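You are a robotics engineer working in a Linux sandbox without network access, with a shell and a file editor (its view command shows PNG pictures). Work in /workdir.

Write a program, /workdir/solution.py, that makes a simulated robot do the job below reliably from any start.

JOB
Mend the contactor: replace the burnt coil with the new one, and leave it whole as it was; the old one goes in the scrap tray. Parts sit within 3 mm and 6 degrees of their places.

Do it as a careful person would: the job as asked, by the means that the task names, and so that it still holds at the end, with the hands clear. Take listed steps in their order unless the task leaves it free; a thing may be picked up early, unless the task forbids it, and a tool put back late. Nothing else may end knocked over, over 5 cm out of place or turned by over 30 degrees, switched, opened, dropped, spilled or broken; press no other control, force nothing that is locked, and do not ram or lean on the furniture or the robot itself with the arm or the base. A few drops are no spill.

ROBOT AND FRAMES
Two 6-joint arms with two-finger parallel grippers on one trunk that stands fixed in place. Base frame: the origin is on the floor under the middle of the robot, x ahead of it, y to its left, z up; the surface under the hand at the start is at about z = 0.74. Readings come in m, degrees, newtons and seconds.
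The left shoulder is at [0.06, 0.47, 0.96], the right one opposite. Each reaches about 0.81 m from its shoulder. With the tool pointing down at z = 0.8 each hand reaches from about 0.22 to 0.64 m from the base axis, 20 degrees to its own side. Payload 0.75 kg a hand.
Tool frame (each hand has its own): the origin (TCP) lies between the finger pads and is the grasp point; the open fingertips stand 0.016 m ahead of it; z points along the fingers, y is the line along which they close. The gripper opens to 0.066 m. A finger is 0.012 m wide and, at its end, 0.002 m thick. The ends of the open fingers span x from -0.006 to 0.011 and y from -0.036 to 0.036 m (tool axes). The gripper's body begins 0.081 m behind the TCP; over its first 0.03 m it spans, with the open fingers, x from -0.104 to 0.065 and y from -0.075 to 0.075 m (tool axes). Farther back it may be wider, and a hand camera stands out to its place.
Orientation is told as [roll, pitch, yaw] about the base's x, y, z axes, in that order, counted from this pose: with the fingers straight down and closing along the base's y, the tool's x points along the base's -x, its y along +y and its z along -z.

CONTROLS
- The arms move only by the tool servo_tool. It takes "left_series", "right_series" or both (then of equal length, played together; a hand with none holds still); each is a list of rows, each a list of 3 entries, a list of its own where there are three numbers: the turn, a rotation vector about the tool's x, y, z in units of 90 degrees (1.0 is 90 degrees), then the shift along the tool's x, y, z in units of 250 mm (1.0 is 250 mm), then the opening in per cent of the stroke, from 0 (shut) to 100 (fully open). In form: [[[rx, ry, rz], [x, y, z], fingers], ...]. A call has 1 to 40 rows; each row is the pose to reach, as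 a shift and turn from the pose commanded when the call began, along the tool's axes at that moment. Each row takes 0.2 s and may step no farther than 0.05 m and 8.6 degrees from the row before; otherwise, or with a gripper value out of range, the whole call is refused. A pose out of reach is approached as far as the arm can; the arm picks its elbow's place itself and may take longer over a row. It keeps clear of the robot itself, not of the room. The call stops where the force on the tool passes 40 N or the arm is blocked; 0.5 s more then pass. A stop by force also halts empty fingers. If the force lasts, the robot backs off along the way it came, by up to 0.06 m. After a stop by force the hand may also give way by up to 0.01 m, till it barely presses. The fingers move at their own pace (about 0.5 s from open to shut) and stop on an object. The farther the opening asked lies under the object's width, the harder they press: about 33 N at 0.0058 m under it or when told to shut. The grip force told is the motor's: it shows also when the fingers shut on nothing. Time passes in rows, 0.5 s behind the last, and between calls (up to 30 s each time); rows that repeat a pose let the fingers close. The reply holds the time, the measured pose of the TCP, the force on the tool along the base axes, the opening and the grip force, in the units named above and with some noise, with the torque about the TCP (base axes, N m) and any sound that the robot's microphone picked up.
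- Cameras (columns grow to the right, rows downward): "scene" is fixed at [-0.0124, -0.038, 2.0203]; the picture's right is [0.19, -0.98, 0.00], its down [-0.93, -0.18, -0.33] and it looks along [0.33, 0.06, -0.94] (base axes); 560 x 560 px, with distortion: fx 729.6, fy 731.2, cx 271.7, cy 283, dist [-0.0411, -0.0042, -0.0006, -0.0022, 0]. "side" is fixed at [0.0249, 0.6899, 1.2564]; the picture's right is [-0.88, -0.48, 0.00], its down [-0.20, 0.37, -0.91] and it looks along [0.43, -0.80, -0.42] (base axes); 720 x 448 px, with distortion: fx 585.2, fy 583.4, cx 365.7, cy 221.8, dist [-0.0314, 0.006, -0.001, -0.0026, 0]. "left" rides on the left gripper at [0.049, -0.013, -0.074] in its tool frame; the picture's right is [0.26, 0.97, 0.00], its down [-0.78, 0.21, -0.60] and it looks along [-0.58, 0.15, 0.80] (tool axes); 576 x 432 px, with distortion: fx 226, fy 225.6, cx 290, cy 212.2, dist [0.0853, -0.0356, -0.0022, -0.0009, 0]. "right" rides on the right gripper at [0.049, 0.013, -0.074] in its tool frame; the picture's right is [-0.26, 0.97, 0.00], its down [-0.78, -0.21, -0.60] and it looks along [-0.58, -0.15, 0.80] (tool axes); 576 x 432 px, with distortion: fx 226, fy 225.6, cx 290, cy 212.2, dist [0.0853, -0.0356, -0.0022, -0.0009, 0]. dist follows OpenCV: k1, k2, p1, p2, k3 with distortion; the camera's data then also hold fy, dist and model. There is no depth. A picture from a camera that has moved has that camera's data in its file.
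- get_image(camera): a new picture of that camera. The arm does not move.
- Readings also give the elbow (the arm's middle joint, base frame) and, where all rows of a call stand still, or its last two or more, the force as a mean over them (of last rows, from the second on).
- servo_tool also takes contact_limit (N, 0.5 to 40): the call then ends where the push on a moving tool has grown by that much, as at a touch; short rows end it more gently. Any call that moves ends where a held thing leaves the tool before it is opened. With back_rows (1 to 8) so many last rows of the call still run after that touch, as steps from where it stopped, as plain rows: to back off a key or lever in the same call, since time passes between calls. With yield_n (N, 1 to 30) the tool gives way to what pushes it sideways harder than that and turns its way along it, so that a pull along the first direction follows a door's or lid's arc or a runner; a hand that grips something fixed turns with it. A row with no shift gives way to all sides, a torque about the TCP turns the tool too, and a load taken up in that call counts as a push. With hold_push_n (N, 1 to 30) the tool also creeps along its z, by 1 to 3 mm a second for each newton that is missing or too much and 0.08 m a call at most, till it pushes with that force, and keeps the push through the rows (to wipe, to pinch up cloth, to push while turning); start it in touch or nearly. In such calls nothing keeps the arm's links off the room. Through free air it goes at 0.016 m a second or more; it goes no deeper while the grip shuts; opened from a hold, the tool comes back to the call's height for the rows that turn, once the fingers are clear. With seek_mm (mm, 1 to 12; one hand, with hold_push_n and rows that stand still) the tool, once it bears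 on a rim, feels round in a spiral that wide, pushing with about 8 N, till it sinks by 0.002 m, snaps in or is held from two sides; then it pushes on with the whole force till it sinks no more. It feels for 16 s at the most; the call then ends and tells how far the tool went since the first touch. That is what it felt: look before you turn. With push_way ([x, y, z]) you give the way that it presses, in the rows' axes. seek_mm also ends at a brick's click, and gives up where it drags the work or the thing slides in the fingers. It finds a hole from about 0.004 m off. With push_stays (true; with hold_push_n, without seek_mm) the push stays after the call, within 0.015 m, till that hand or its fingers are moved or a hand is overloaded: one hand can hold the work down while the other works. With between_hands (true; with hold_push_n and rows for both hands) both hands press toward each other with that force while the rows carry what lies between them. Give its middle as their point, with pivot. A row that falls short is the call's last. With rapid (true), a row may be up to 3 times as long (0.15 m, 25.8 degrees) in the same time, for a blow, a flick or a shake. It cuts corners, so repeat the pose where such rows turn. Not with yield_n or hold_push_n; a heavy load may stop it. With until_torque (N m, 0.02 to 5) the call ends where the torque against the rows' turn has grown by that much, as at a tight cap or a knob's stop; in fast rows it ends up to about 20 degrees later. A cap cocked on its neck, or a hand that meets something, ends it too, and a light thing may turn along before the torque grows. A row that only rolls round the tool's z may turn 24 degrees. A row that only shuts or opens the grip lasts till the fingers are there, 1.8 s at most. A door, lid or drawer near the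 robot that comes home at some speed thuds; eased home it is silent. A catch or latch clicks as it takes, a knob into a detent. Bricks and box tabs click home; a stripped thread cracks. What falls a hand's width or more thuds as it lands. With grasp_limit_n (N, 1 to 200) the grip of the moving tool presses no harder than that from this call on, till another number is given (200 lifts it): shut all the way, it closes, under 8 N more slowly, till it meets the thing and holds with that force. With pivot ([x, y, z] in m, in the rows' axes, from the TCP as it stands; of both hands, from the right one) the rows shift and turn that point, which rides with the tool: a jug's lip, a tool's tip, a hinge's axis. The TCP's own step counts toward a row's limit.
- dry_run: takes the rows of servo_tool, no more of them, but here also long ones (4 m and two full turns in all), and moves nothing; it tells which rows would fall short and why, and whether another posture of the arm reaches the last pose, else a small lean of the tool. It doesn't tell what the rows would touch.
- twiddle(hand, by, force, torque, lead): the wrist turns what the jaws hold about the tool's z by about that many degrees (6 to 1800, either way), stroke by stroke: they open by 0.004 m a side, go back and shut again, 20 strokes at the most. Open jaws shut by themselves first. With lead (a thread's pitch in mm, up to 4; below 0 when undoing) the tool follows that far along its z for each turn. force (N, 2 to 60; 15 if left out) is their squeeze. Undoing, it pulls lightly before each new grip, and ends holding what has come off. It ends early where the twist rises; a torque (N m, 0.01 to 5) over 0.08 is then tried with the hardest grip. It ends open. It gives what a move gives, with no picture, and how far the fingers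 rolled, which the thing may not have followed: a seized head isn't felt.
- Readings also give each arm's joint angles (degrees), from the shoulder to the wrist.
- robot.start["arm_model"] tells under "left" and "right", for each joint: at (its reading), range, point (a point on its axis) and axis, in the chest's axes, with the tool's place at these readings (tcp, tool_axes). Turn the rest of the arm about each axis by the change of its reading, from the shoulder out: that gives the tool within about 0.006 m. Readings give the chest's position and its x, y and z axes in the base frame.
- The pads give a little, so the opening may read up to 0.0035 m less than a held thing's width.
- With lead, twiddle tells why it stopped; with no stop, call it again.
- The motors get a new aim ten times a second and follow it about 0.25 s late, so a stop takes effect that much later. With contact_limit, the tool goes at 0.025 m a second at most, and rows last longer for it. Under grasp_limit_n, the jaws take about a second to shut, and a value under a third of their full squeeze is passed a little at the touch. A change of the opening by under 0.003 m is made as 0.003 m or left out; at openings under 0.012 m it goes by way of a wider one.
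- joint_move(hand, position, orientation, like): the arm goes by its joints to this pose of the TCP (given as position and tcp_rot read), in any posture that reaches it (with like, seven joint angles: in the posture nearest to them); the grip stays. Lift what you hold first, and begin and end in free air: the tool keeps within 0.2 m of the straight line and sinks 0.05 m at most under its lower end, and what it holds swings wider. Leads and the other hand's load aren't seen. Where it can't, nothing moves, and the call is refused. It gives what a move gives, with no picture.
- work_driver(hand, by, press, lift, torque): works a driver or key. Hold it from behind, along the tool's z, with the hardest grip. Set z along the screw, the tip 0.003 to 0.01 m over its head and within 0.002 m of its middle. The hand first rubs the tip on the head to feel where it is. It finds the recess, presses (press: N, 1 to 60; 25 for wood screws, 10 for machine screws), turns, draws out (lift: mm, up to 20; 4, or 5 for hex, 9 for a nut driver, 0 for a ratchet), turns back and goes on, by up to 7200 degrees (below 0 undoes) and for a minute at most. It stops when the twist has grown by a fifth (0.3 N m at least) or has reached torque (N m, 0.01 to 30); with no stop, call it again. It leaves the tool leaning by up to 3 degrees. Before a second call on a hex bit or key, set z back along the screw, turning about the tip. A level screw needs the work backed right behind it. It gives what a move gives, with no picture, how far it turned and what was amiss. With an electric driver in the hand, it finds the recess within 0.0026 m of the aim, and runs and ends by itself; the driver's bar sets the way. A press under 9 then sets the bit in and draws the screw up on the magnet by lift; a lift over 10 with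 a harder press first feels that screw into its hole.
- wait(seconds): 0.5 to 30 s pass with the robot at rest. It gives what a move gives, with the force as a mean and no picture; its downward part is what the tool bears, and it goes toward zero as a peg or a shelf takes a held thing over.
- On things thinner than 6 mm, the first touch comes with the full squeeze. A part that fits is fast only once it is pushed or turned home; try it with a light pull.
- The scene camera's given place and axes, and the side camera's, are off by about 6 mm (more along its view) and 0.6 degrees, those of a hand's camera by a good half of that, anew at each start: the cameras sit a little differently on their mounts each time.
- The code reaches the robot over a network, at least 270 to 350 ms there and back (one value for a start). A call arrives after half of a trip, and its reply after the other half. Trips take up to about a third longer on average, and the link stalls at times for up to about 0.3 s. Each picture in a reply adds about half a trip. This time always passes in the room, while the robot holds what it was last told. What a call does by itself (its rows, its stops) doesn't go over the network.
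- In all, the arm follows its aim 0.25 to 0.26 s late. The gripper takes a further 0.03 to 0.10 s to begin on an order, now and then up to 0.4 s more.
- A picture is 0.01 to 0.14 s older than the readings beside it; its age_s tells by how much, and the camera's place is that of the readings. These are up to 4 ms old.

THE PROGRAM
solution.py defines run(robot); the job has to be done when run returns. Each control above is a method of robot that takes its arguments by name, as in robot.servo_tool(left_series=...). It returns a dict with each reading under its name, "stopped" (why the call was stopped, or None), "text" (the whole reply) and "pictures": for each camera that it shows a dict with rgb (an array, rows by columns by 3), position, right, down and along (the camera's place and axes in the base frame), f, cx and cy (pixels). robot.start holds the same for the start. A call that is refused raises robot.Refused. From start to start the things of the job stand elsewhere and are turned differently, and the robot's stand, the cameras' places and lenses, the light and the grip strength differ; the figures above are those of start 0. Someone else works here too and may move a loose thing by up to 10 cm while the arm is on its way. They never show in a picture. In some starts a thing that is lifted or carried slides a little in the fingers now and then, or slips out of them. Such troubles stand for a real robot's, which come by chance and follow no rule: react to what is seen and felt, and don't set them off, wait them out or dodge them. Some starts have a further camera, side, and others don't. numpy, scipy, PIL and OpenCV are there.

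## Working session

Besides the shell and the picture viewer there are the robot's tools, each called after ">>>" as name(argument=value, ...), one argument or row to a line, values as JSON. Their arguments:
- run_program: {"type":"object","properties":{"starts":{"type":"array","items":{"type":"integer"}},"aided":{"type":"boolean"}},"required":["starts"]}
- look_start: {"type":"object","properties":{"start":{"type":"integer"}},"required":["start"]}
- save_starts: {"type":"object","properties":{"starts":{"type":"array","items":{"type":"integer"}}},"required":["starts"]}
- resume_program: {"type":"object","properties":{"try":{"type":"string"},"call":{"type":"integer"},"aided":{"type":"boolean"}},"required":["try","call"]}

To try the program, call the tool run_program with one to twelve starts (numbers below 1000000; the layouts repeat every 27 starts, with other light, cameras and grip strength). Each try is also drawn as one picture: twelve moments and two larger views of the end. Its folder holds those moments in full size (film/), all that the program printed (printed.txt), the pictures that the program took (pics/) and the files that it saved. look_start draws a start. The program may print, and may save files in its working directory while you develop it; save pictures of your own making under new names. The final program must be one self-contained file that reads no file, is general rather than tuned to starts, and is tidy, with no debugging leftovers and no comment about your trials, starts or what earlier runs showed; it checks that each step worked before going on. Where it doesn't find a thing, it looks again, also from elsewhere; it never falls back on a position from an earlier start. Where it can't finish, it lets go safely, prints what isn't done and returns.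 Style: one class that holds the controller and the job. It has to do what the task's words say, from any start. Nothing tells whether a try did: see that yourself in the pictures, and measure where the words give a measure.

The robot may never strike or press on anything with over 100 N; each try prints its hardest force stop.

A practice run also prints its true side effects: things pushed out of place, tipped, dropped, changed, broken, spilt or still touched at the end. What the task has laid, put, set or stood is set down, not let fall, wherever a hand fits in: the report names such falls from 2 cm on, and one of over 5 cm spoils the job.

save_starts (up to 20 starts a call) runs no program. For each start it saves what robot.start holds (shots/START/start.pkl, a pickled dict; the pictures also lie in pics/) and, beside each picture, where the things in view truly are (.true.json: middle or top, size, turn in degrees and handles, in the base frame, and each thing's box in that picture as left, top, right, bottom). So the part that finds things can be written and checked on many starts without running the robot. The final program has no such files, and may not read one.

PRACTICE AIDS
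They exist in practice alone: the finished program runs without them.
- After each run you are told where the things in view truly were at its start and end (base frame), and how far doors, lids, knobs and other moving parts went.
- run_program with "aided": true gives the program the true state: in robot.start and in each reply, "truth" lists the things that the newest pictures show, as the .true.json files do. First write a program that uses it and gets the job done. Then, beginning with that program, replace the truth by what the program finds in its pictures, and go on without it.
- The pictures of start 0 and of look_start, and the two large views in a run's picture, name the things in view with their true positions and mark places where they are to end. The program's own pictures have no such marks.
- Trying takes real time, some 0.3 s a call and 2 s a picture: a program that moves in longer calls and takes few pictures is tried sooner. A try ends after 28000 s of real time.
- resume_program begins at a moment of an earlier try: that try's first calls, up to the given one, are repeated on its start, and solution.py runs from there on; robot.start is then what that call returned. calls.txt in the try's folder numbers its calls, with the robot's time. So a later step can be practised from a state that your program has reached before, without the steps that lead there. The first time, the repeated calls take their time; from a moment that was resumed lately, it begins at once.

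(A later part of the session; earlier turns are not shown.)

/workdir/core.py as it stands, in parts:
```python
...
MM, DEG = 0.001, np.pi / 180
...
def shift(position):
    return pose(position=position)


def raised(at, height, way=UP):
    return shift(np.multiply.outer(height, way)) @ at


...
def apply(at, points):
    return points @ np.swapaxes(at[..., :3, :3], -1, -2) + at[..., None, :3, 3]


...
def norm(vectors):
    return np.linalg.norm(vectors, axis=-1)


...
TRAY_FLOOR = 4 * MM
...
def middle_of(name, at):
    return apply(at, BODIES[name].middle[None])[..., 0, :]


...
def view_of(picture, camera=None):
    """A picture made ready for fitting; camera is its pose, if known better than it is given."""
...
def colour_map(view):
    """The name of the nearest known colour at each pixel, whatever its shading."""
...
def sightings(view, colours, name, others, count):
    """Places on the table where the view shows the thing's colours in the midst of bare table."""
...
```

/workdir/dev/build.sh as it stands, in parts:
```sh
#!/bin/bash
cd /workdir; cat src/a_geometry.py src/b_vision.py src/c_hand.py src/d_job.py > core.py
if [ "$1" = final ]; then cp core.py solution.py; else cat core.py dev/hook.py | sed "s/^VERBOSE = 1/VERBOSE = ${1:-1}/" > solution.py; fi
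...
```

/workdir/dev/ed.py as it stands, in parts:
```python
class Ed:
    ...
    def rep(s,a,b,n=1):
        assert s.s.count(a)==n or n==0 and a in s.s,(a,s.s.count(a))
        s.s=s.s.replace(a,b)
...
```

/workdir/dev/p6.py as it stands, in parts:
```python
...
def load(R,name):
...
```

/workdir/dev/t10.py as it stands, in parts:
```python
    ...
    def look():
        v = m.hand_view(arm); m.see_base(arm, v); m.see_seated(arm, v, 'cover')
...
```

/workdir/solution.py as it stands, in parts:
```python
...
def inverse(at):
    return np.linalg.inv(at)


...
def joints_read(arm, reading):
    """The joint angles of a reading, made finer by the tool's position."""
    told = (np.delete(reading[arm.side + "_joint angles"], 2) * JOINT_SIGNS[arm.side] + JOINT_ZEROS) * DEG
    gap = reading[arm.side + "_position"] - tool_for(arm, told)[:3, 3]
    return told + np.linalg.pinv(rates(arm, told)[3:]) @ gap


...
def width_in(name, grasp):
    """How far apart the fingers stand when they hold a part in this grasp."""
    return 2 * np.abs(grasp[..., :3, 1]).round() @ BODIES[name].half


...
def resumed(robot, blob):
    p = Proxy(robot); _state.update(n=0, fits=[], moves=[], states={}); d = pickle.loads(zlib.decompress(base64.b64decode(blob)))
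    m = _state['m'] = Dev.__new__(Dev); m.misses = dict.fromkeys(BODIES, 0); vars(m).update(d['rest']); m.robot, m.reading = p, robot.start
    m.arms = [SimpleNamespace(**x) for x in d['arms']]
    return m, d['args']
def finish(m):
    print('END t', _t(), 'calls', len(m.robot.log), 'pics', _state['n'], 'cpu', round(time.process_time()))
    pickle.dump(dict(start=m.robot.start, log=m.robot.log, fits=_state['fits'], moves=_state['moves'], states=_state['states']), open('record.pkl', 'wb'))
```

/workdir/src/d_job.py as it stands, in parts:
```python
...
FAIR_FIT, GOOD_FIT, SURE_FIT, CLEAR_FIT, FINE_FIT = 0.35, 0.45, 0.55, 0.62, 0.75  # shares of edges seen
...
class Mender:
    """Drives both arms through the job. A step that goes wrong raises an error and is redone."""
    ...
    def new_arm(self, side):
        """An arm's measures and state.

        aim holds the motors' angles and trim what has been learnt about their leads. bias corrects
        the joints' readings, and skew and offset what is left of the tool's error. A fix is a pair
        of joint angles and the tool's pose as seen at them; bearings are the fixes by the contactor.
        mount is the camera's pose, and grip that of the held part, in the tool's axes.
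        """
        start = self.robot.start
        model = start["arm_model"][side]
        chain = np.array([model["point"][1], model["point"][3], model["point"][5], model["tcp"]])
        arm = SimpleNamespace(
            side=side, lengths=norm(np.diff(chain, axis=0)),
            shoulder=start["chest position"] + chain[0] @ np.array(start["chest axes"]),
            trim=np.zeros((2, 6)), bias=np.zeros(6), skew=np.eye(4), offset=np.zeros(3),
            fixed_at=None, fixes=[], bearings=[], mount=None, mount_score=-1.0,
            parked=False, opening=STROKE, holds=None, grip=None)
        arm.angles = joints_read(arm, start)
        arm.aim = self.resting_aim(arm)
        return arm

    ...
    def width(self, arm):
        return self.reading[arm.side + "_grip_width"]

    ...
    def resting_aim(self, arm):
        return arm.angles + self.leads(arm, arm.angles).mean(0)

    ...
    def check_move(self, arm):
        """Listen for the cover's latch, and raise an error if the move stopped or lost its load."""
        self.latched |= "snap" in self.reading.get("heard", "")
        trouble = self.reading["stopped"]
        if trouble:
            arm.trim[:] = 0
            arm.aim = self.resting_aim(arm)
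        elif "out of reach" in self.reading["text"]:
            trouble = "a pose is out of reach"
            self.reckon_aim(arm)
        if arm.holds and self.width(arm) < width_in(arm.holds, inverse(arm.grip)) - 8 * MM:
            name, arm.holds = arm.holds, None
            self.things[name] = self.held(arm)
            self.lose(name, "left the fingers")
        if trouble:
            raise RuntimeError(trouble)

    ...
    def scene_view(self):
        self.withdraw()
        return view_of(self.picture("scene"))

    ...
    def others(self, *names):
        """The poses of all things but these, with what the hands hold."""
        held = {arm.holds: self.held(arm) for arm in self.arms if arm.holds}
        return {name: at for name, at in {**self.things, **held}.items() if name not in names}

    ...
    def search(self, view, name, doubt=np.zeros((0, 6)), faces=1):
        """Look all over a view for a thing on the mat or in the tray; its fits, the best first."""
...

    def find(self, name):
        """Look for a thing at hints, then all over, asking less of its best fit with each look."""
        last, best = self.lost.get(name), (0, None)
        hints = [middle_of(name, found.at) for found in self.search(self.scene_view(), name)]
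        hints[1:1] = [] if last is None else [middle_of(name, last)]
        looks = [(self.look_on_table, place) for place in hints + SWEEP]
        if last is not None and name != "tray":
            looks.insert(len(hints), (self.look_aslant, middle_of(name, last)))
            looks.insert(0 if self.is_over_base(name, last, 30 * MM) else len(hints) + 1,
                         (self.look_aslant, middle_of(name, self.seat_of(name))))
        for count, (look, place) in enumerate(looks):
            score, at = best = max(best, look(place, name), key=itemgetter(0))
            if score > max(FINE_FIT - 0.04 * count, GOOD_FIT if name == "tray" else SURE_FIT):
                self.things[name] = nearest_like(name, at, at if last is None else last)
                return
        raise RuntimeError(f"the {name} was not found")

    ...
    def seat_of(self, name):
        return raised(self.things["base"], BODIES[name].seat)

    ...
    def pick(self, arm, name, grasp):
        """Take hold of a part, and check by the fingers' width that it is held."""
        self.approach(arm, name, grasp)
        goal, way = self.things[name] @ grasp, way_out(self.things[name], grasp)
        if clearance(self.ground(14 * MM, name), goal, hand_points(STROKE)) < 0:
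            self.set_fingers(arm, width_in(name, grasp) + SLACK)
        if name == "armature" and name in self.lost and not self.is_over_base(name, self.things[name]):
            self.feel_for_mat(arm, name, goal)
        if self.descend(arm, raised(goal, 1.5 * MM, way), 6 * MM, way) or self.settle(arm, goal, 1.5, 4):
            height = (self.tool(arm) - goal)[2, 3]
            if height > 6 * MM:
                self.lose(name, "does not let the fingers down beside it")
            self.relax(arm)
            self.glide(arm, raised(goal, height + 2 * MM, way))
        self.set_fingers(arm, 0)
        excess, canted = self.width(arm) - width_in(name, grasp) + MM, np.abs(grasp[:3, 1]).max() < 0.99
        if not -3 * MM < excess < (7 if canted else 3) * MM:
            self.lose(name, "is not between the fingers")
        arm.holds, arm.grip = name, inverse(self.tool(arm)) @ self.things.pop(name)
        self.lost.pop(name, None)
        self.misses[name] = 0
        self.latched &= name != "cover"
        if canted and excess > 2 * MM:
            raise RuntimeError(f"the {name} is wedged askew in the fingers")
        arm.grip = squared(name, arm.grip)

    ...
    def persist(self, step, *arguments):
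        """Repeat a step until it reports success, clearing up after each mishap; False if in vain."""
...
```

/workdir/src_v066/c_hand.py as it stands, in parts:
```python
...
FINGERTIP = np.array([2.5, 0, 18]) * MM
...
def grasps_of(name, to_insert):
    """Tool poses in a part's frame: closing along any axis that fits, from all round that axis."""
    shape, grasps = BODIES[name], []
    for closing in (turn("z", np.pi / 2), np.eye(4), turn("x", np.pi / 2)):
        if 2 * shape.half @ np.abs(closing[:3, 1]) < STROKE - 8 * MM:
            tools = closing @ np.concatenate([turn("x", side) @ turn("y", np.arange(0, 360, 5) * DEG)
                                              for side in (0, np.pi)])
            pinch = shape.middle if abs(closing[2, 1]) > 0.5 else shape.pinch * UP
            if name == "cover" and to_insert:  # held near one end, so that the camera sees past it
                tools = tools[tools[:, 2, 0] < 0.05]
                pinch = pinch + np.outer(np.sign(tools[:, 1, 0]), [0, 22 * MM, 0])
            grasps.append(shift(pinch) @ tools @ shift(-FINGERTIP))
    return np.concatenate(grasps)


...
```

```bash
cd /workdir; cat > /tmp/e1.py <<'EOF'
exec(open('/workdir/dev/ed.py').read())
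with Ed('src/c_hand.py') as e:
    e.rep('''            grasps.append(shift(pinch) @ tools @ shift(-FINGERTIP))
''','''            elif name == "cover" and abs(closing[2, 1]) > 0.5:  # it is hollow: pinch it by the rim
                ways = tools[:, :3, 2]
                pinch = pinch - ways / (np.abs(ways) / (shape.half - 10 * MM)).max(1, keepdims=True)
            grasps.append(shift(pinch) @ tools @ shift(-FINGERTIP))
''')
with Ed('src/d_job.py') as e:
    e.rep('''    def find(self, name):
        """Look for a thing at hints, then all over, asking less of its best fit with each look."""
        last, best = self.lost.get(name), (0, None)
        hints = [middle_of(name, found.at) for found in self.search(self.scene_view(), name)]
''','''    def hints(self, name):
        """Places where the scene camera shows a thing's outline or at least its colours."""
        view = self.scene_view()
        places = [middle_of(name, found.at) for found in self.search(view, name) if found.score > FAIR_FIT]
        places += sightings(view, colour_map(view), name, self.others(name), 2)
        return [place for count, place in enumerate(places)
                if all(norm(place - earlier) > 60 * MM for earlier in places[:count])]

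    def find(self, name):
        """Look for a thing at hints, then all over; each miss asks more of its fit, each look less."""
        last, hints, best = self.lost.get(name), self.hints(name), (0, None)
        demand = FINE_FIT + 0.06 * min(self.misses[name], 3)
''')
    e.rep('''max(FINE_FIT - 0.04 * count, GOOD_FIT''','''max(demand - 0.04 * count, GOOD_FIT''')
EOF
python3 /tmp/e1.py; dev/build.sh 2; cat > dev/t_rim.py <<'EOF'
exec(open('/workdir/dev/rec.py').read())
g=grasps_of('cover',False); z=np.abs(g[:,2,1])>.5
print(len(g),z.sum()); print((apply(g[z],FINGERTIP[None])[:,0]*1000)[:19:3], g[z][:19:3,:3,2])
print(len(grasps_of('cover',True)))
D='/workdir/runs/066_start300/pics/'
def pic(n):
    p=json.load(open(D+n+'.json')); p['rgb']=cv2.imread(D+n+'.png')[...,::-1].copy(); return p
m=Mender.__new__(Mender); m.things=pickle.load(open('/tmp/t300.pkl','rb')); m.arms=[]; m.lost={}
m.things['burnt coil']=raised(m.things['tray'],TRAY_FLOOR)
m.scene_view=lambda: view_of(pic('235_scene'))
print(m.hints('armature'))
EOF
python3 dev/t_rim.py; python3 dev/resume.py 067_start300; python3 dev/resume.py 067_start298; grep -h "SEARCH\|PERCH" runs/06[1-5]*/log.txt | grep -v "^  t=[0-9] \|^  t=1[0-9] p0" | cut -c1-130 | head -60
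```

```text
1659 core.py
288 144
[[  0.    40.    17.  ]
 [-10.72  40.    17.  ]
 [-18.    31.18  17.  ]
 [-18.    18.    17.  ]
 [-18.    10.39  17.  ]
 [-18.     4.82  17.  ]
 [-18.     0.    17.  ]] [[ 0.   -1.    0.  ]
 [ 0.26 -0.97  0.  ]
 [ 0.5  -0.87  0.  ]
 [ 0.71 -0.71  0.  ]
 [ 0.87 -0.5   0.  ]
 [ 0.97 -0.26  0.  ]
 [ 1.   -0.    0.  ]]
218
[array([0.16, 0.21, 0.75]), array([ 0.44, -0.21,  0.74]), array([0.32, 0.3 , 0.74])]
{3: ('advance', 'cover'), 25: ('advance', 'carrier'), 46: ('advance', 'armature'), 66: ('advance', 'burnt coil'), 89: ('advance', 'new coil'), 102: ('insert', 'new coil'), 124: ('advance', 'armature'), 133: ('insert', 'armature'), 149: ('advance', 'carrier'), 166: ('insert', 'carrier'), 185: ('advance', 'cover'), 195: ('insert', 'cover'), 229: ('advance', 'cover')}
{3: ('advance', 'cover'), 24: ('advance', 'carrier'), 48: ('advance', 'armature'), 69: ('advance', 'burnt coil'), 94: ('advance', 'burnt coil'), 118: ('advance', 'new coil'), 143: ('advance', 'new coil'), 157: ('insert', 'new coil'), 179: ('advance', 'armature'), 187: ('insert', 'armature'), 204: ('advance', 'carrier'), 213: ('insert', 'carrier'), 231: ('advance', 'cover'), 241: ('insert', 'cover'), 276: ('advance', 'cover')}
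  t=320 p39 SEARCH cover 0.35/256 [396.35 178.19] up=[0. 0. 1.]; 0.32/256 [398.95 178.01] up=[0. 0. 1.]; 0.12/228 [622.52 239.72] 
  t=328 p40 SEARCH cover 0.95/749 [397.67 182.  ] up=[0. 0. 1.]; 0.95/749 [397.68 182.  ] up=[0. 0. 1.]; 0.95/748 [397.76 182.  ] 
  t=342 p41 SEARCH tray
  t=342 p41 SEARCH burnt coil 0.35/121 [678.31  64.67] up=[0. 0. 1.]; 0.28/121 [636.35  -6.98] up=[0. 0. 1.];
  t=84 p7 SEARCH carrier 0.51/115 [478.62 190.99] up=[0. 0. 1.]; 0.44/115 [481.57 193.09] up=[0. 0. 1.]; 0.31/116 [459.82 179.13] 
  t=89 p8 SEARCH carrier 0.90/187 [482.82 198.28] up=[ 0.  0. -1.]; 0.90/187 [482.91 198.28] up=[ 0.  0. -1.]; 0.90/187 [482.88 19
  t=159 p15 SEARCH burnt coil 0.13/122 [186.35  59.2 ] up=[0. 0. 1.];
  t=166 p16 PERCH burnt coil [448.16  37.79 768.  ] 0.73
  t=185 p17 SEARCH burnt coil 0.30/138 [184.7  136.85] up=[-1.  0.  0.]; 0.31/166 [185.22 123.13] up=[0. 1. 0.]; 0.24/138 [170.58 
  t=118 p11 SEARCH armature 0.54/35 [948.17 -49.05] up=[0. 0. 1.]; 0.39/85 [644.42 320.47] up=[0. 0. 1.]; 0.37/43 [705.4  439.17] 
  t=123 p12 PERCH armature [490.79 133.94 794.1 ] 0.87
  t=277 p26 SEARCH new coil 0.78/125 [399.55  39.74] up=[0. 0. 1.]; 0.78/125 [399.56  39.77] up=[0. 0. 1.]; 0.78/125 [399.58  39.7
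  t=284 p27 SEARCH new coil 0.93/248 [398.72  40.13] up=[0. 0. 1.]; 0.93/247 [398.68  40.15] up=[0. 0. 1.]; 0.92/248 [398.66  40.1
  t=301 p28 SEARCH tray 0.66/248 [341.12 -90.69] up=[0. 0. 1.]; 0.29/181 [ 312.18 -112.54] up=[0. 0. 1.]; 0.27/218 [356.75 -70.83]
  t=301 p28 SEARCH cover 1.00/92 [337.81 136.74] up=[0. 0. 1.]; 0.71/65 [231.93 -70.55] up=[0. 0. 1.];
  t=301 p28 SEARCH carrier 0.47/82 [ 400.56 -105.71] up=[0. 0. 1.]; 0.41/81 [349.21 -53.05] up=[0. 0. 1.];
  t=301 p28 SEARCH armature 0.44/98 [253.31 -59.2 ] up=[0. 0. 1.]; 0.39/83 [253.33 -41.11] up=[0. 0. 1.];
  t=301 p28 SEARCH burnt coil 0.54/80 [710.49 194.66] up=[0. 0. 1.]; 0.30/79 [351.09 -52.63] up=[0. 0. 1.];
  t=49 p3 SEARCH cover 0.37/247 [630.78 -69.12] up=[0. 0. 1.]; 0.31/253 [660.97 217.64] up=[0. 0. 1.]; 0.23/242 [628.98   8.86] up
  t=56 p4 PERCH cover [455.41  96.54 809.  ] 0.95
  t=296 p27 SEARCH new coil 0.82/166 [241.31 -63.41] up=[0. 0. 1.]; 0.82/166 [241.29 -63.42] up=[0. 0. 1.]; 0.82/166 [241.27 -63.4
  t=304 p28 SEARCH new coil 0.78/305 [236.2 -67.4] up=[0. 0. 1.]; 0.78/306 [236.17 -67.44] up=[0. 0. 1.]; 0.77/306 [236.18 -67.43]
  t=320 p29 SEARCH tray 0.71/261 [329.55  57.39] up=[0. 0. 1.]; 0.25/181 [339.02   5.93] up=[0. 0. 1.];
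  t=320 p29 SEARCH cover 0.51/113 [ 328.69 -210.73] up=[0. 0. 1.]; 0.50/76 [ 470.59 -212.01] up=[0. 0. 1.]; 0.43/187 [321.01 240.0
  t=320 p29 SEARCH carrier 0.52/102 [440.94 259.12] up=[0. 0. 1.]; 0.37/129 [294.65  69.47] up=[0. 0. 1.]; 0.35/143 [299.27  31.93
  t=320 p29 SEARCH armature 0.49/117 [ 298.35 -189.2 ] up=[0. 0. 1.]; 0.31/75 [ 588.92 -137.44] up=[0. 0. 1.]; 0.30/95 [ 459.55 -1
  t=320 p29 SEARCH burnt coil 0.35/114 [ 194.22 -109.79] up=[0. 0. 1.]; 0.15/49 [674.94 409.8 ] up=[0. 0. 1.]; 0.12/58 [512.56 409
  t=341 p41 SEARCH cover 0.84/107 [380.28 289.8 ] up=[0. 0. 1.]; 0.77/98 [380.28 299.27] up=[0. 0. 1.]; 0.41/134 [582.14 179.15] u
  t=347 p42 SEARCH cover 0.95/696 [381.23 295.32] up=[0. 0. 1.]; 0.95/696 [381.23 295.32] up=[0. 0. 1.]; 0.31/163 [564.52 135.95] 
  t=357 p43 SEARCH tray
  t=357 p43 SEARCH burnt coil 0.33/137 [442.21 372.01] up=[0. 0. 1.]; 0.14/114 [621.95 221.7 ] up=[0. 0. 1.];
  t=286 p30 SEARCH armature 0.37/50 [618.36 435.11] up=[0. 0. 1.];
  t=291 p31 SEARCH armature 0.55/246 [629.8  282.35] up=[0. 0. 1.]; 0.55/253 [628.81 287.73] up=[0. 0. 1.]; 0.48/228 [648.24 246.7
  t=300 p32 SEARCH armature 0.76/228 [457.55 375.  ] up=[0. 0. 1.]; 0.75/226 [457.63 373.21] up=[0. 0. 1.]; 0.75/227 [457.62 373.2
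  t=308 p33 SEARCH tray
  t=308 p33 SEARCH cover 0.38/105 [581.51 439.36] up=[0. 0. 1.]; 0.15/231 [636.52 288.52] up=[0. 0. 1.]; 0.12/584 [413.79 424.42] 
  t=308 p33 SEARCH carrier 0.88/197 [400.5  303.15] up=[0. 0. 1.]; 0.84/199 [400.56 302.5 ] up=[0. 0. 1.]; 0.58/195 [400.64 314.42
  t=308 p33 SEARCH burnt coil
  t=388 p38 SEARCH carrier 0.72/136 [404.32 318.35] up=[0. 0. 1.]; 0.72/136 [404.32 318.38] up=[0. 0. 1.]; 0.38/133 [400.08 305.48
  t=392 p39 SEARCH carrier 0.86/321 [403.87 316.79] up=[0. 0. 1.]; 0.85/309 [403.87 316.67] up=[0. 0. 1.]; 0.86/298 [403.84 316.62
  t=403 p40 SEARCH tray
  t=403 p40 SEARCH cover 0.90/372 [359.41 159.26] up=[0. 0. 1.]; 0.90/369 [359.42 159.26] up=[0. 0. 1.]; 0.90/366 [359.45 159.33] 
  t=403 p40 SEARCH burnt coil 0.38/103 [762.57  12.8 ] up=[0. 0. 1.];
  t=232 p24 SEARCH armature 0.78/99 [352.28 356.81] up=[0. 0. 1.]; 0.70/35 [333.39 340.72] up=[0. 0. 1.]; 0.44/97 [529.04 343.96] 
  t=236 p25 SEARCH armature 0.75/184 [352.12 359.27] up=[0. 0. 1.]; 0.42/86 [333.16 335.08] up=[-1.  0.  0.]; 0.61/32 [321.55 362.
  t=244 p26 SEARCH armature 0.79/245 [351.52 359.28] up=[0. 0. 1.]; 0.78/244 [351.52 359.19] up=[0. 0. 1.]; 0.47/253 [351.45 330.0
  t=252 p27 SEARCH tray 0.28/100 [354.31 190.64] up=[0. 0. 1.]; 0.32/245 [300.04 195.97] up=[0. 0. 1.];
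  t=252 p27 SEARCH cover 0.97/449 [297.16 346.94] up=[0. 0. 1.]; 0.94/449 [297.16 346.83] up=[0. 0. 1.]; 0.92/449 [297.24 346.55] 
  t=252 p27 SEARCH carrier 0.68/219 [441.54 365.2 ] up=[0. 0. 1.]; 0.40/186 [442.54 386.65] up=[0. 0. 1.]; 0.39/215 [441.9  343.79
  t=252 p27 SEARCH burnt coil 0.14/191 [342.33 206.56] up=[0. 0. 1.]; 0.15/250 [332.54 205.34] up=[0. 0. 1.];
  t=199 p18 SEARCH new coil 0.84/144 [451.36 -63.38] up=[0. 0. 1.]; 0.84/144 [451.37 -63.4 ] up=[0. 0. 1.]; 0.84/144 [451.36 -63.3
  t=205 p19 SEARCH new coil 0.87/217 [448.31 -61.9 ] up=[0. 0. 1.]; 0.87/216 [448.34 -61.87] up=[0. 0. 1.]; 0.87/216 [448.33 -61.8
  t=225 p20 SEARCH tray 0.65/250 [541.    33.49] up=[0. 0. 1.]; 0.47/168 [502.25  49.6 ] up=[0. 0. 1.]; 0.44/127 [589.05  93.77] u
  t=225 p20 SEARCH cover 0.52/91 [292.92  64.2 ] up=[0. 0. 1.]; 0.50/93 [293.    67.56] up=[0. 0. 1.]; 0.49/85 [292.83  53.07] up=
  t=225 p20 SEARCH carrier 0.42/86 [562.56  -6.95] up=[0. 0. 1.]; 0.22/73 [554.69  -5.22] up=[0. 0. 1.];
  t=225 p20 SEARCH armature 0.43/145 [ 400.1  -105.41] up=[0. 0. 1.]; 0.40/145 [ 400.18 -105.33] up=[0. 0. 1.]; 0.29/84 [309.45 14
  t=225 p20 SEARCH burnt coil 0.31/59 [791.04 177.3 ] up=[0. 0. 1.];
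  t=183 p18 SEARCH burnt coil 0.55/55 [561.92 464.94] up=[0. 0. 1.]; 0.37/78 [522.53 464.88] up=[0. 0. 1.]; 0.34/147 [206.16 238.8
  t=188 p19 SEARCH burnt coil
  t=210 p20 SEARCH burnt coil 0.57/273 [ 284.54 -181.  ] up=[0. 0. 1.]; 0.38/117 [ 186.89 -100.14] up=[ 0. -1.  0.]; 0.36/119 [ 18
```

```bash
cd /workdir; sed -i 's/places += sightings(view, colour_map(view), name, self.others(name), 2)/places += sightings(view, colour_map(view), name, self.others(name), 3)/' src/d_job.py; cat > dev/r_two.py <<'EOF'
import pickle,base64,subprocess
subprocess.run(['/workdir/dev/build.sh','2'])
A=pickle.load(open('/workdir/runs/067_start298/record.pkl','rb'))['states'][231][2]
B=pickle.load(open('/workdir/runs/067_start300/record.pkl','rb'))['states'][124][2]
open('/workdir/solution.py','a').write(f'\nA={base64.b64encode(A)!r}\nB={base64.b64encode(B)!r}\n'+'''
def run(robot):
    import io, contextlib; buf = io.StringIO()
    cover = robot.start['time'] > 400
    m, args = resumed(robot, A if cover else B)
    with contextlib.redirect_stdout(buf):
        for arm in m.arms:
            arm.angles = joints_read(arm, m.reading); arm.trim[:] = 0; arm.aim = m.resting_aim(arm); arm.parked = False
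        if cover:
            m.things.pop('cover'); m.lost['cover'] = shift([0.36, 0.18, 0.80])
            print(m.persist(m.advance, 'cover', 'seat'))
        else:
            m.things.pop('armature'); m.lost['armature'] = shift([0.03, -0.05, 0.06]) @ m.seat_of('armature')
            print(m.persist(m.advance, 'armature', 'seat'))
        m.persist(m.withdraw); finish(m)
    open('log.txt', 'w').write(buf.getvalue())
    print('\\n'.join([l[:110] for l in buf.getvalue().split('\\n') if l.startswith(('Trouble', 'True', 'False', 'END', 'CRASH')) or 'snap' in l][-9:]))
''')
EOF
python3 dev/r_two.py; python3 -m py_compile solution.py
```

```text
1659 core.py
```

>>> resume_program(
  try="066_start298",
  call=265,
)

```text
start 298: the program ran to its end; ended at 1429 s after 309 calls; force stops 0; side effects: ct cover on the floor; picture: runs/068_start298/film.png
truly, at the start (base frame, m): new coil middle [0.4, -0.048, 0.755], turned 18.0 degrees; arc cover middle [0.5, 0.195, 0.809], turned -90.0 degrees; burnt coil middle [0.5, 0.195, 0.767], turned -90.0 degrees; scrap tray top [0.505, -0.02, 0.744], turned -90.0 degrees; green plug middle [0.345, -0.233, 0.746], turned -90.0 degrees; grey plug middle [0.305, -0.245, 0.746], turned -90.0 degrees; brown plug middle [0.385, -0.221, 0.746], turned -90.0 degrees; blue plug middle [0.425, -0.221, 0.746], turned -90.0 degrees; scrap tray middle [0.505, -0.02, 0.755], turned -90.0 degrees; black plug middle [0.465, -0.233, 0.746], turned -90.0 degrees
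truly, at the end (base frame, m): new coil middle [0.501, 0.194, 0.767], turned -90.0 degrees; iron armature middle [0.5, 0.194, 0.794], turned -90.0 degrees; contact carrier middle [0.501, 0.193, 0.803], turned -90.0 degrees; arc cover middle [0.22, 0.307, 0.016], turned 6.0 degrees; burnt coil middle [0.503, -0.021, 0.759], turned -135.0 degrees; scrap tray top [0.505, -0.02, 0.744], turned -90.0 degrees; grey plug middle [0.305, -0.245, 0.746], turned -90.0 degrees; green plug middle [0.345, -0.233, 0.746], turned -90.0 degrees; brown plug middle [0.385, -0.221, 0.746], turned -90.0 degrees; blue plug middle [0.425, -0.221, 0.746], turned -90.0 degrees; black plug middle [0.465, -0.233, 0.746], turned -90.0 degrees
Trouble: the cover is not between the fingers.
Trouble: the cover is not between the fingers.
Trouble: the cover is not between the fingers.
Trouble: the cover is not between the fingers.
Trouble: the cover is not between the fingers.
Trouble: the cover is not between the fingers.
Trouble: the cover is not where it was expected.
False
END t 1428.4 calls 309 pics 71 cpu 514
```

```bash
cd /workdir; ls -d runs/06[89]*; grep -v '^     mv\|^   fit\|mount' runs/068*/log.txt | cut -c1-220 | head -70
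```

```text
runs/068_start298
  t=494 p0 SEARCH cover 0.53/159 [343.06 186.52] up=[0. 0. 1.]; 0.53/159 [342.94 187.13] up=[0. 0. 1.]; 0.38/135 [244.32  75.11] up=[0. 0. 1.];
  t=502 p1 SEARCH cover 0.88/399 [330.52 173.82] up=[1. 0. 0.]; 0.86/398 [330.58 173.87] up=[1. 0. 0.]; 0.92/318 [331.82 174.24] up=[-1.  0.  0.];
t=502 call 5 p2 PLAN cover->seat left via=aside up=[1. 0. 0.]>[ 0. -1.  0.] from [329.14 181.2  778.96] lean -45 span 0.521 roll 22 to [369.04  80.   782.5 ] lean 45 span 0.426 roll -120
  t=535 descend touch=False e=[ 0.41  2.24 -0.68] F=[-9.5, 14.8, 6.6]
  t=541 grip 25.8 F=[-7.9, 9.8, 3.9] skew=[-0.08 -0.56 -0.02] off=[ 1.99 -2.11  0.77] bias=[ 0.29 -0.01  0.13  2.09  1.1  -2.12]
Trouble: the cover is not between the fingers.
  t=550 p4 SEARCH cover 0.42/129 [331.88 183.47] up=[0. 0. 1.]; 0.38/135 [244.32  74.76] up=[0. 0. 1.]; 0.12/243 [409.97 506.17] up=[0. 0. 1.];
  t=558 p5 SEARCH cover 0.97/326 [319.69 170.52] up=[1. 0. 0.]; 0.94/286 [320.89 170.79] up=[-1.  0.  0.]; 0.70/339 [327.66 144.34] up=[-1.  0.  0.];
  t=571 p6 SEARCH tray 0.86/238 [498.33 -12.35] up=[0. 0. 1.];
  t=571 p6 SEARCH burnt coil 0.52/137 [224.87 145.35] up=[0. 0. 1.]; 0.37/75 [ 766.06 -113.82] up=[0. 0. 1.];
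  t=571 NEIGHBOURS {'tray': array([-8.21, 11.48, -0.  ])}
t=571 call 31 p7 PLAN cover->seat left via=aside up=[1. 0. 0.]>[ 0. -1.  0.] from [317.84 177.79 778.96] lean -45 span 0.521 roll 18 to [380.   130.96 782.5 ] lean 45 span 0.378 roll 134
  t=594 descend touch=False e=[-0.41  0.91 -0.33] F=[-9.0, 13.6, 5.1]
  t=597 grip 26.2 F=[-6.5, 10.5, 3.4] skew=[ 0.1  -0.59 -0.02] off=[ 1.99 -2.11  0.81] bias=[ 0.29 -0.01  0.13  2.09  1.1  -2.12]
Trouble: the cover is not between the fingers.
  t=606 p9 SEARCH cover 0.42/128 [321.49 180.17] up=[0. 0. 1.]; 0.38/135 [244.32  74.8 ] up=[0. 0. 1.]; 0.12/243 [408.58 506.14] up=[0. 0. 1.];
  t=614 p10 SEARCH cover 0.98/205 [309.73 167.31] up=[1. 0. 0.]; 0.98/203 [310.68 167.64] up=[-1.  0.  0.]; 0.91/205 [309.7  167.51] up=[1. 0. 0.];
  t=626 p11 SEARCH tray 0.87/232 [497.95 -12.29] up=[0. 0. 1.];
  t=626 p11 SEARCH burnt coil 0.48/172 [242.35 180.49] up=[0. 0. 1.]; 0.34/305 [242.32 144.63] up=[0. 0. 1.]; 0.28/290 [243.31 164.79] up=[0. 0. 1.];
  t=626 NEIGHBOURS {}
t=626 call 56 p12 PLAN cover->seat left via=aside up=[1. 0. 0.]>[ 0. -1.  0.] from [307.62 174.52 778.96] lean -45 span 0.520 roll 16 to [380.   130.96 782.5 ] lean 45 span 0.378 roll 134
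  t=650 descend touch=False e=[0.31 1.48 0.04] F=[-2.7, 3.7, 5.4]
  t=653 grip 26.5 F=[-2.2, 3.0, 5.2] skew=[ 0.28 -0.68 -0.02] off=[ 1.99 -2.11  0.74] bias=[ 0.29 -0.01  0.13  2.09  1.1  -2.12]
Trouble: the cover is not between the fingers.
  t=662 p14 SEARCH cover 0.40/127 [314.1  178.01] up=[0. 0. 1.]; 0.38/135 [244.33  74.79] up=[0. 0. 1.]; 0.12/243 [408.68 506.14] up=[0. 0. 1.];
  t=670 p15 SEARCH cover 1.00/206 [302.16 164.33] up=[1. 0. 0.]; 1.00/204 [303.06 164.71] up=[-1.  0.  0.]; 1.00/206 [302.16 164.31] up=[1. 0. 0.];
  t=685 p16 SEARCH tray 0.87/232 [497.93 -12.7 ] up=[0. 0. 1.];
  t=685 p16 SEARCH burnt coil 0.30/166 [242.06 177.53] up=[0. 0. 1.]; 0.18/264 [243.02 167.01] up=[0. 0. 1.]; 0.17/295 [242.  149.6] up=[0. 0. 1.];
  t=685 NEIGHBOURS {}
t=685 SHOVE cover ('left', array([329.16,  88.07, 764.  ]), array([-0., -0., -1.]), array([-12.01,  33.94,   0.  ]))
  t=698 grip 0.0 F=[-2.1, 2.1, 3.5] skew=[-0.7   0.4  -0.02] off=[ 1.99 -2.11  0.18] bias=[ 0.29 -0.01  0.13  2.09  1.1  -2.12]
  t=706 descend touch=False e=[ 0.22 -0.22 -0.41] F=[-4.2, 5.4, 4.8]
Trouble: the cover had to be pushed into the open.
  t=719 p18 SEARCH cover 0.38/135 [244.31  74.76] up=[0. 0. 1.]; 0.36/146 [307.58 201.55] up=[0. 0. 1.]; 0.12/243 [409.98 506.16] up=[0. 0. 1.];
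  t=727 p19 SEARCH cover 0.90/206 [298.29 187.35] up=[-1.  0.  0.]; 0.90/206 [298.33 187.39] up=[-1.  0.  0.]; 0.90/206 [298.27 187.37] up=[-1.  0.  0.];
t=727 call 99 p20 PLAN cover->seat left via=aside up=[1. 0. 0.]>[0. 1. 0.] from [296.14 193.59 777.66] lean -50 span 0.512 roll 14 to [350.34 140.   783.4 ] lean 40 span 0.368 roll -124
  t=761 descend touch=False e=[ 0.84  0.91 -0.09] F=[-7.5, 10.2, 6.1]
  t=766 grip 26.5 F=[-2.8, 5.3, 4.1] skew=[-0.02 -0.61 -0.02] off=[ 1.99 -2.11  0.76] bias=[ 0.29 -0.01  0.13  2.09  1.1  -2.12]
Trouble: the cover is not between the fingers.
  t=776 p22 SEARCH cover 0.38/135 [244.31  74.74] up=[0. 0. 1.]; 0.28/120 [300.64 136.24] up=[0. 0. 1.]; 0.12/243 [408.61 506.15] up=[0. 0. 1.];
  t=784 p23 SEARCH cover 0.92/181 [290.17 183.66] up=[-1.  0.  0.]; 0.92/181 [290.21 183.66] up=[-1.  0.  0.]; 0.91/181 [290.18 183.69] up=[-1.  0.  0.];
  t=800 p24 SEARCH tray 0.88/215 [498.22 -12.15] up=[0. 0. 1.];
  t=800 p24 SEARCH burnt coil 0.22/310 [240.16 177.08] up=[0. 0. 1.]; 0.12/215 [230.2  194.03] up=[0. 0. 1.];
  t=800 NEIGHBOURS {}
t=800 call 127 p25 PLAN cover->seat left via=aside up=[1. 0. 0.]>[0. 1. 0.] from [287.23 190.57 778.96] lean -45 span 0.499 roll 11 to [369.41  97.16 782.5 ] lean 45 span 0.446 roll -123
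  t=823 descend touch=False e=[ 0.14 -0.08  0.45] F=[-3.7, 3.4, 5.3]
  t=824 grip 26.9 F=[-0.3, 0.7, 6.3] skew=[ 0.59 -0.47 -0.03] off=[ 1.99 -2.11  0.52] bias=[ 0.29 -0.01  0.13  2.09  1.1  -2.12]
Trouble: the cover is not between the fingers.
  t=834 p27 SEARCH cover 0.38/135 [244.31  74.75] up=[0. 0. 1.]; 0.17/143 [290.75 191.4 ] up=[0. 0. 1.]; 0.12/243 [406.98 506.08] up=[0. 0. 1.];
  t=842 p28 SEARCH cover 0.91/184 [282.16 179.26] up=[-1.  0.  0.]; 0.91/184 [282.19 179.28] up=[-1.  0.  0.]; 0.91/184 [282.18 179.25] up=[-1.  0.  0.];
  t=857 p29 SEARCH tray 0.86/214 [498.49 -12.76] up=[0. 0. 1.];
  t=857 p29 SEARCH burnt coil 0.34/77 [ 757.51 -109.48] up=[0. 0. 1.]; 0.33/72 [241.37 219.25] up=[0. 0. 1.]; 0.14/217 [245.25 182.34] up=[0. 0. 1.];
  t=857 NEIGHBOURS {}
t=857 call 149 p30 PLAN cover->seat left via=aside up=[1. 0. 0.]>[0. 1. 0.] from [279.22 185.18 777.66] lean -50 span 0.513 roll 8 to [350.34 140.   783.4 ] lean 40 span 0.368 roll -124
  t=885 descend touch=False e=[0.47 0.48 0.99] F=[-1.8, 2.9, 5.3]
  t=886 grip 26.2 F=[10.0, -15.1, 4.7] skew=[ 1.04 -1.59 -0.03] off=[ 1.99 -2.11  1.08] bias=[ 0.29 -0.01  0.13  2.09  1.1  -2.12]
Trouble: the cover is not between the fingers.
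  t=896 p32 SEARCH cover 0.38/135 [244.31  74.81] up=[0. 0. 1.]; 0.28/162 [286.59 192.77] up=[0. 0. 1.]; 0.12/243 [406.83 506.11] up=[0. 0. 1.];
  t=905 p33 SEARCH cover 0.89/174 [276.32 176.43] up=[-1.  0.  0.]; 0.89/174 [276.24 176.4 ] up=[-1.  0.  0.]; 0.89/174 [276.32 176.4 ] up=[-1.  0.  0.];
  t=921 p34 SEARCH cover 0.98/201 [275.54 176.22] up=[-1.  0.  0.]; 0.94/202 [275.05 175.08] up=[1. 0. 0.]; 0.98/201 [274.64 175.78] up=[1. 0. 0.];
  t=936 p35 SEARCH tray 0.86/218 [500.84 -13.09] up=[0. 0. 1.];
  t=936 p35 SEARCH burnt coil 0.36/101 [248.65 206.91] up=[0. 0. 1.];
  t=936 NEIGHBOURS {}
t=936 SHOVE cover None
t=936 call 175 p36 PLAN cover->seat left via=aside up=[1. 0. 0.]>[0. 1. 0.] from [272.22 181.93 777.66] lean -50 span 0.513 roll 5 to [350.34 140.   783.4 ] lean 40 span 0.368 roll -124
  t=963 descend touch=False e=[ 1.66 -0.09  1.19] F=[2.1, -3.5, 3.9]
  t=969 grip 25.8 F=[0.3, 0.8, 5.7] skew=[ 1.14 -1.39 -0.03] off=[ 1.99 -2.11  0.73] bias=[ 0.29 -0.01  0.13  2.09  1.1  -2.12]
Trouble: the cover is not between the fingers.
  t=979 p38 SEARCH cover 0.38/135 [244.32  75.07] up=[0. 0. 1.]; 0.20/131 [270.14 178.03] up=[0. 0. 1.]; 0.12/243 [406.82 506.11] up=[0. 0. 1.];
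  t=987 p39 SEARCH cover 0.90/171 [268.91 171.36] up=[-1.  0.  0.]; 0.89/171 [269.04 171.43] up=[-1.  0.  0.]; 0.90/171 [268.98 171.35] up=[-1.  0.  0.];
```

```bash
cd /workdir; cat > /tmp/e2.py <<'EOF'
exec(open('/workdir/dev/ed.py').read())
with Ed('src/d_job.py') as e:
    e.rep('''        if arm.holds and self.width(arm) < width_in(arm.holds, inverse(arm.grip)) - 8 * MM:
''','''        if arm.holds and self.width(arm) < arm.span - 7.5 * MM:
''')
    e.rep('''holds=None, grip=None)''','''holds=None, grip=None, span=None)''')
    e.rep('''        mount is the camera's pose, and grip that of the held part, in the tool's axes.
''','''        mount is the camera's pose, and grip that of the held part, in the tool's axes; span is how
        far apart that part keeps the fingers.
''')
    e.rep('''        if not -3 * MM < excess < (7 if canted else 3) * MM:
''','''        by_rim = name == "cover" and abs(grasp[2, 1]) > 0.5  # a pinch on a thin edge reads narrow
        if not (-11 if by_rim else -3) * MM < excess < (7 if canted else 3) * MM:
''')
    e.rep('''        self.lost.pop(name, None)
        self.misses[name] = 0
''','''        arm.span = min(self.width(arm), width_in(name, grasp))
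        self.lost.pop(name, None)
        self.misses[name] = 0
''')
EOF
python3 /tmp/e2.py; grep -n "\.holds = \|\.holds, .* = \|span\b" src/d_job.py | cut -c1-140; dev/build.sh final; awk 'length>108' solution.py; diff final_v066.py solution.py; cp solution.py final_v069.py; cp -r src src_v069
```

```text
44:        mount is the camera's pose, and grip that of the held part, in the tool's axes; span is how
55:            parked=False, opening=STROKE, holds=None, grip=None, span=None)
128:        if arm.holds and self.width(arm) < arm.span - 7.5 * MM:
129:            name, arm.holds = arm.holds, None
599:        span = norm(tools[..., :3, 3] - arm.offset - arm.lengths[2] * tools[..., :3, 2] - arm.shoulder)
601:        able = (span < 0.57) & (span > 0.27) & (lean < 56 * DEG) & (np.abs(tools[..., 2, 1]) < 0.4)
602:        costs, tools, span, lean = np.full(able.shape, np.inf), tools[able], span[able], lean[able]
611:            stretch = np.maximum(span - 0.51, 0) / 0.025
732:        arm.holds, arm.grip = name, inverse(self.tool(arm)) @ self.things.pop(name)
733:        arm.span = min(self.width(arm), width_in(name, grasp))
761:        self.things[arm.holds], arm.holds = self.held(arm), None
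1662 core.py
670a671,673
>             elif name == "cover" and abs(closing[2, 1]) > 0.5:  # it is hollow: pinch it by the rim
>                 ways = tools[:, :3, 2]
>                 pinch = pinch - ways / (np.abs(ways) / (shape.half - 10 * MM)).max(1, keepdims=True)
760c763,764
<         mount is the camera's pose, and grip that of the held part, in the tool's axes.
---
>         mount is the camera's pose, and grip that of the held part, in the tool's axes; span is how
>         far apart that part keeps the fingers.
770c774
<             parked=False, opening=STROKE, holds=None, grip=None)
---
>             parked=False, opening=STROKE, holds=None, grip=None, span=None)
843c847
<         if arm.holds and self.width(arm) < width_in(arm.holds, inverse(arm.grip)) - 8 * MM:
---
>         if arm.holds and self.width(arm) < arm.span - 7.5 * MM:
1197a1202,1209
>     def hints(self, name):
>         """Places where the scene camera shows a thing's outline or at least its colours."""
>         view = self.scene_view()
>         places = [middle_of(name, found.at) for found in self.search(view, name) if found.score > FAIR_FIT]
>         places += sightings(view, colour_map(view), name, self.others(name), 3)
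>         return [place for count, place in enumerate(places)
>                 if all(norm(place - earlier) > 60 * MM for earlier in places[:count])]
> 
1199,1201c1211,1213
<         """Look for a thing at hints, then all over, asking less of its best fit with each look."""
<         last, best = self.lost.get(name), (0, None)
<         hints = [middle_of(name, found.at) for found in self.search(self.scene_view(), name)]
---
>         """Look for a thing at hints, then all over; each miss asks more of its fit, each look less."""
>         last, hints, best = self.lost.get(name), self.hints(name), (0, None)
>         demand = FINE_FIT + 0.06 * min(self.misses[name], 3)
1210c1222
<             if score > max(FINE_FIT - 0.04 * count, GOOD_FIT if name == "tray" else SURE_FIT):
---
>             if score > max(demand - 0.04 * count, GOOD_FIT if name == "tray" else SURE_FIT):
1436c1448,1449
<         if not -3 * MM < excess < (7 if canted else 3) * MM:
---
>         by_rim = name == "cover" and abs(grasp[2, 1]) > 0.5  # a pinch on a thin edge reads narrow
>         if not (-11 if by_rim else -3) * MM < excess < (7 if canted else 3) * MM:
1438a1452
>         arm.span = min(self.width(arm), width_in(name, grasp))
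```

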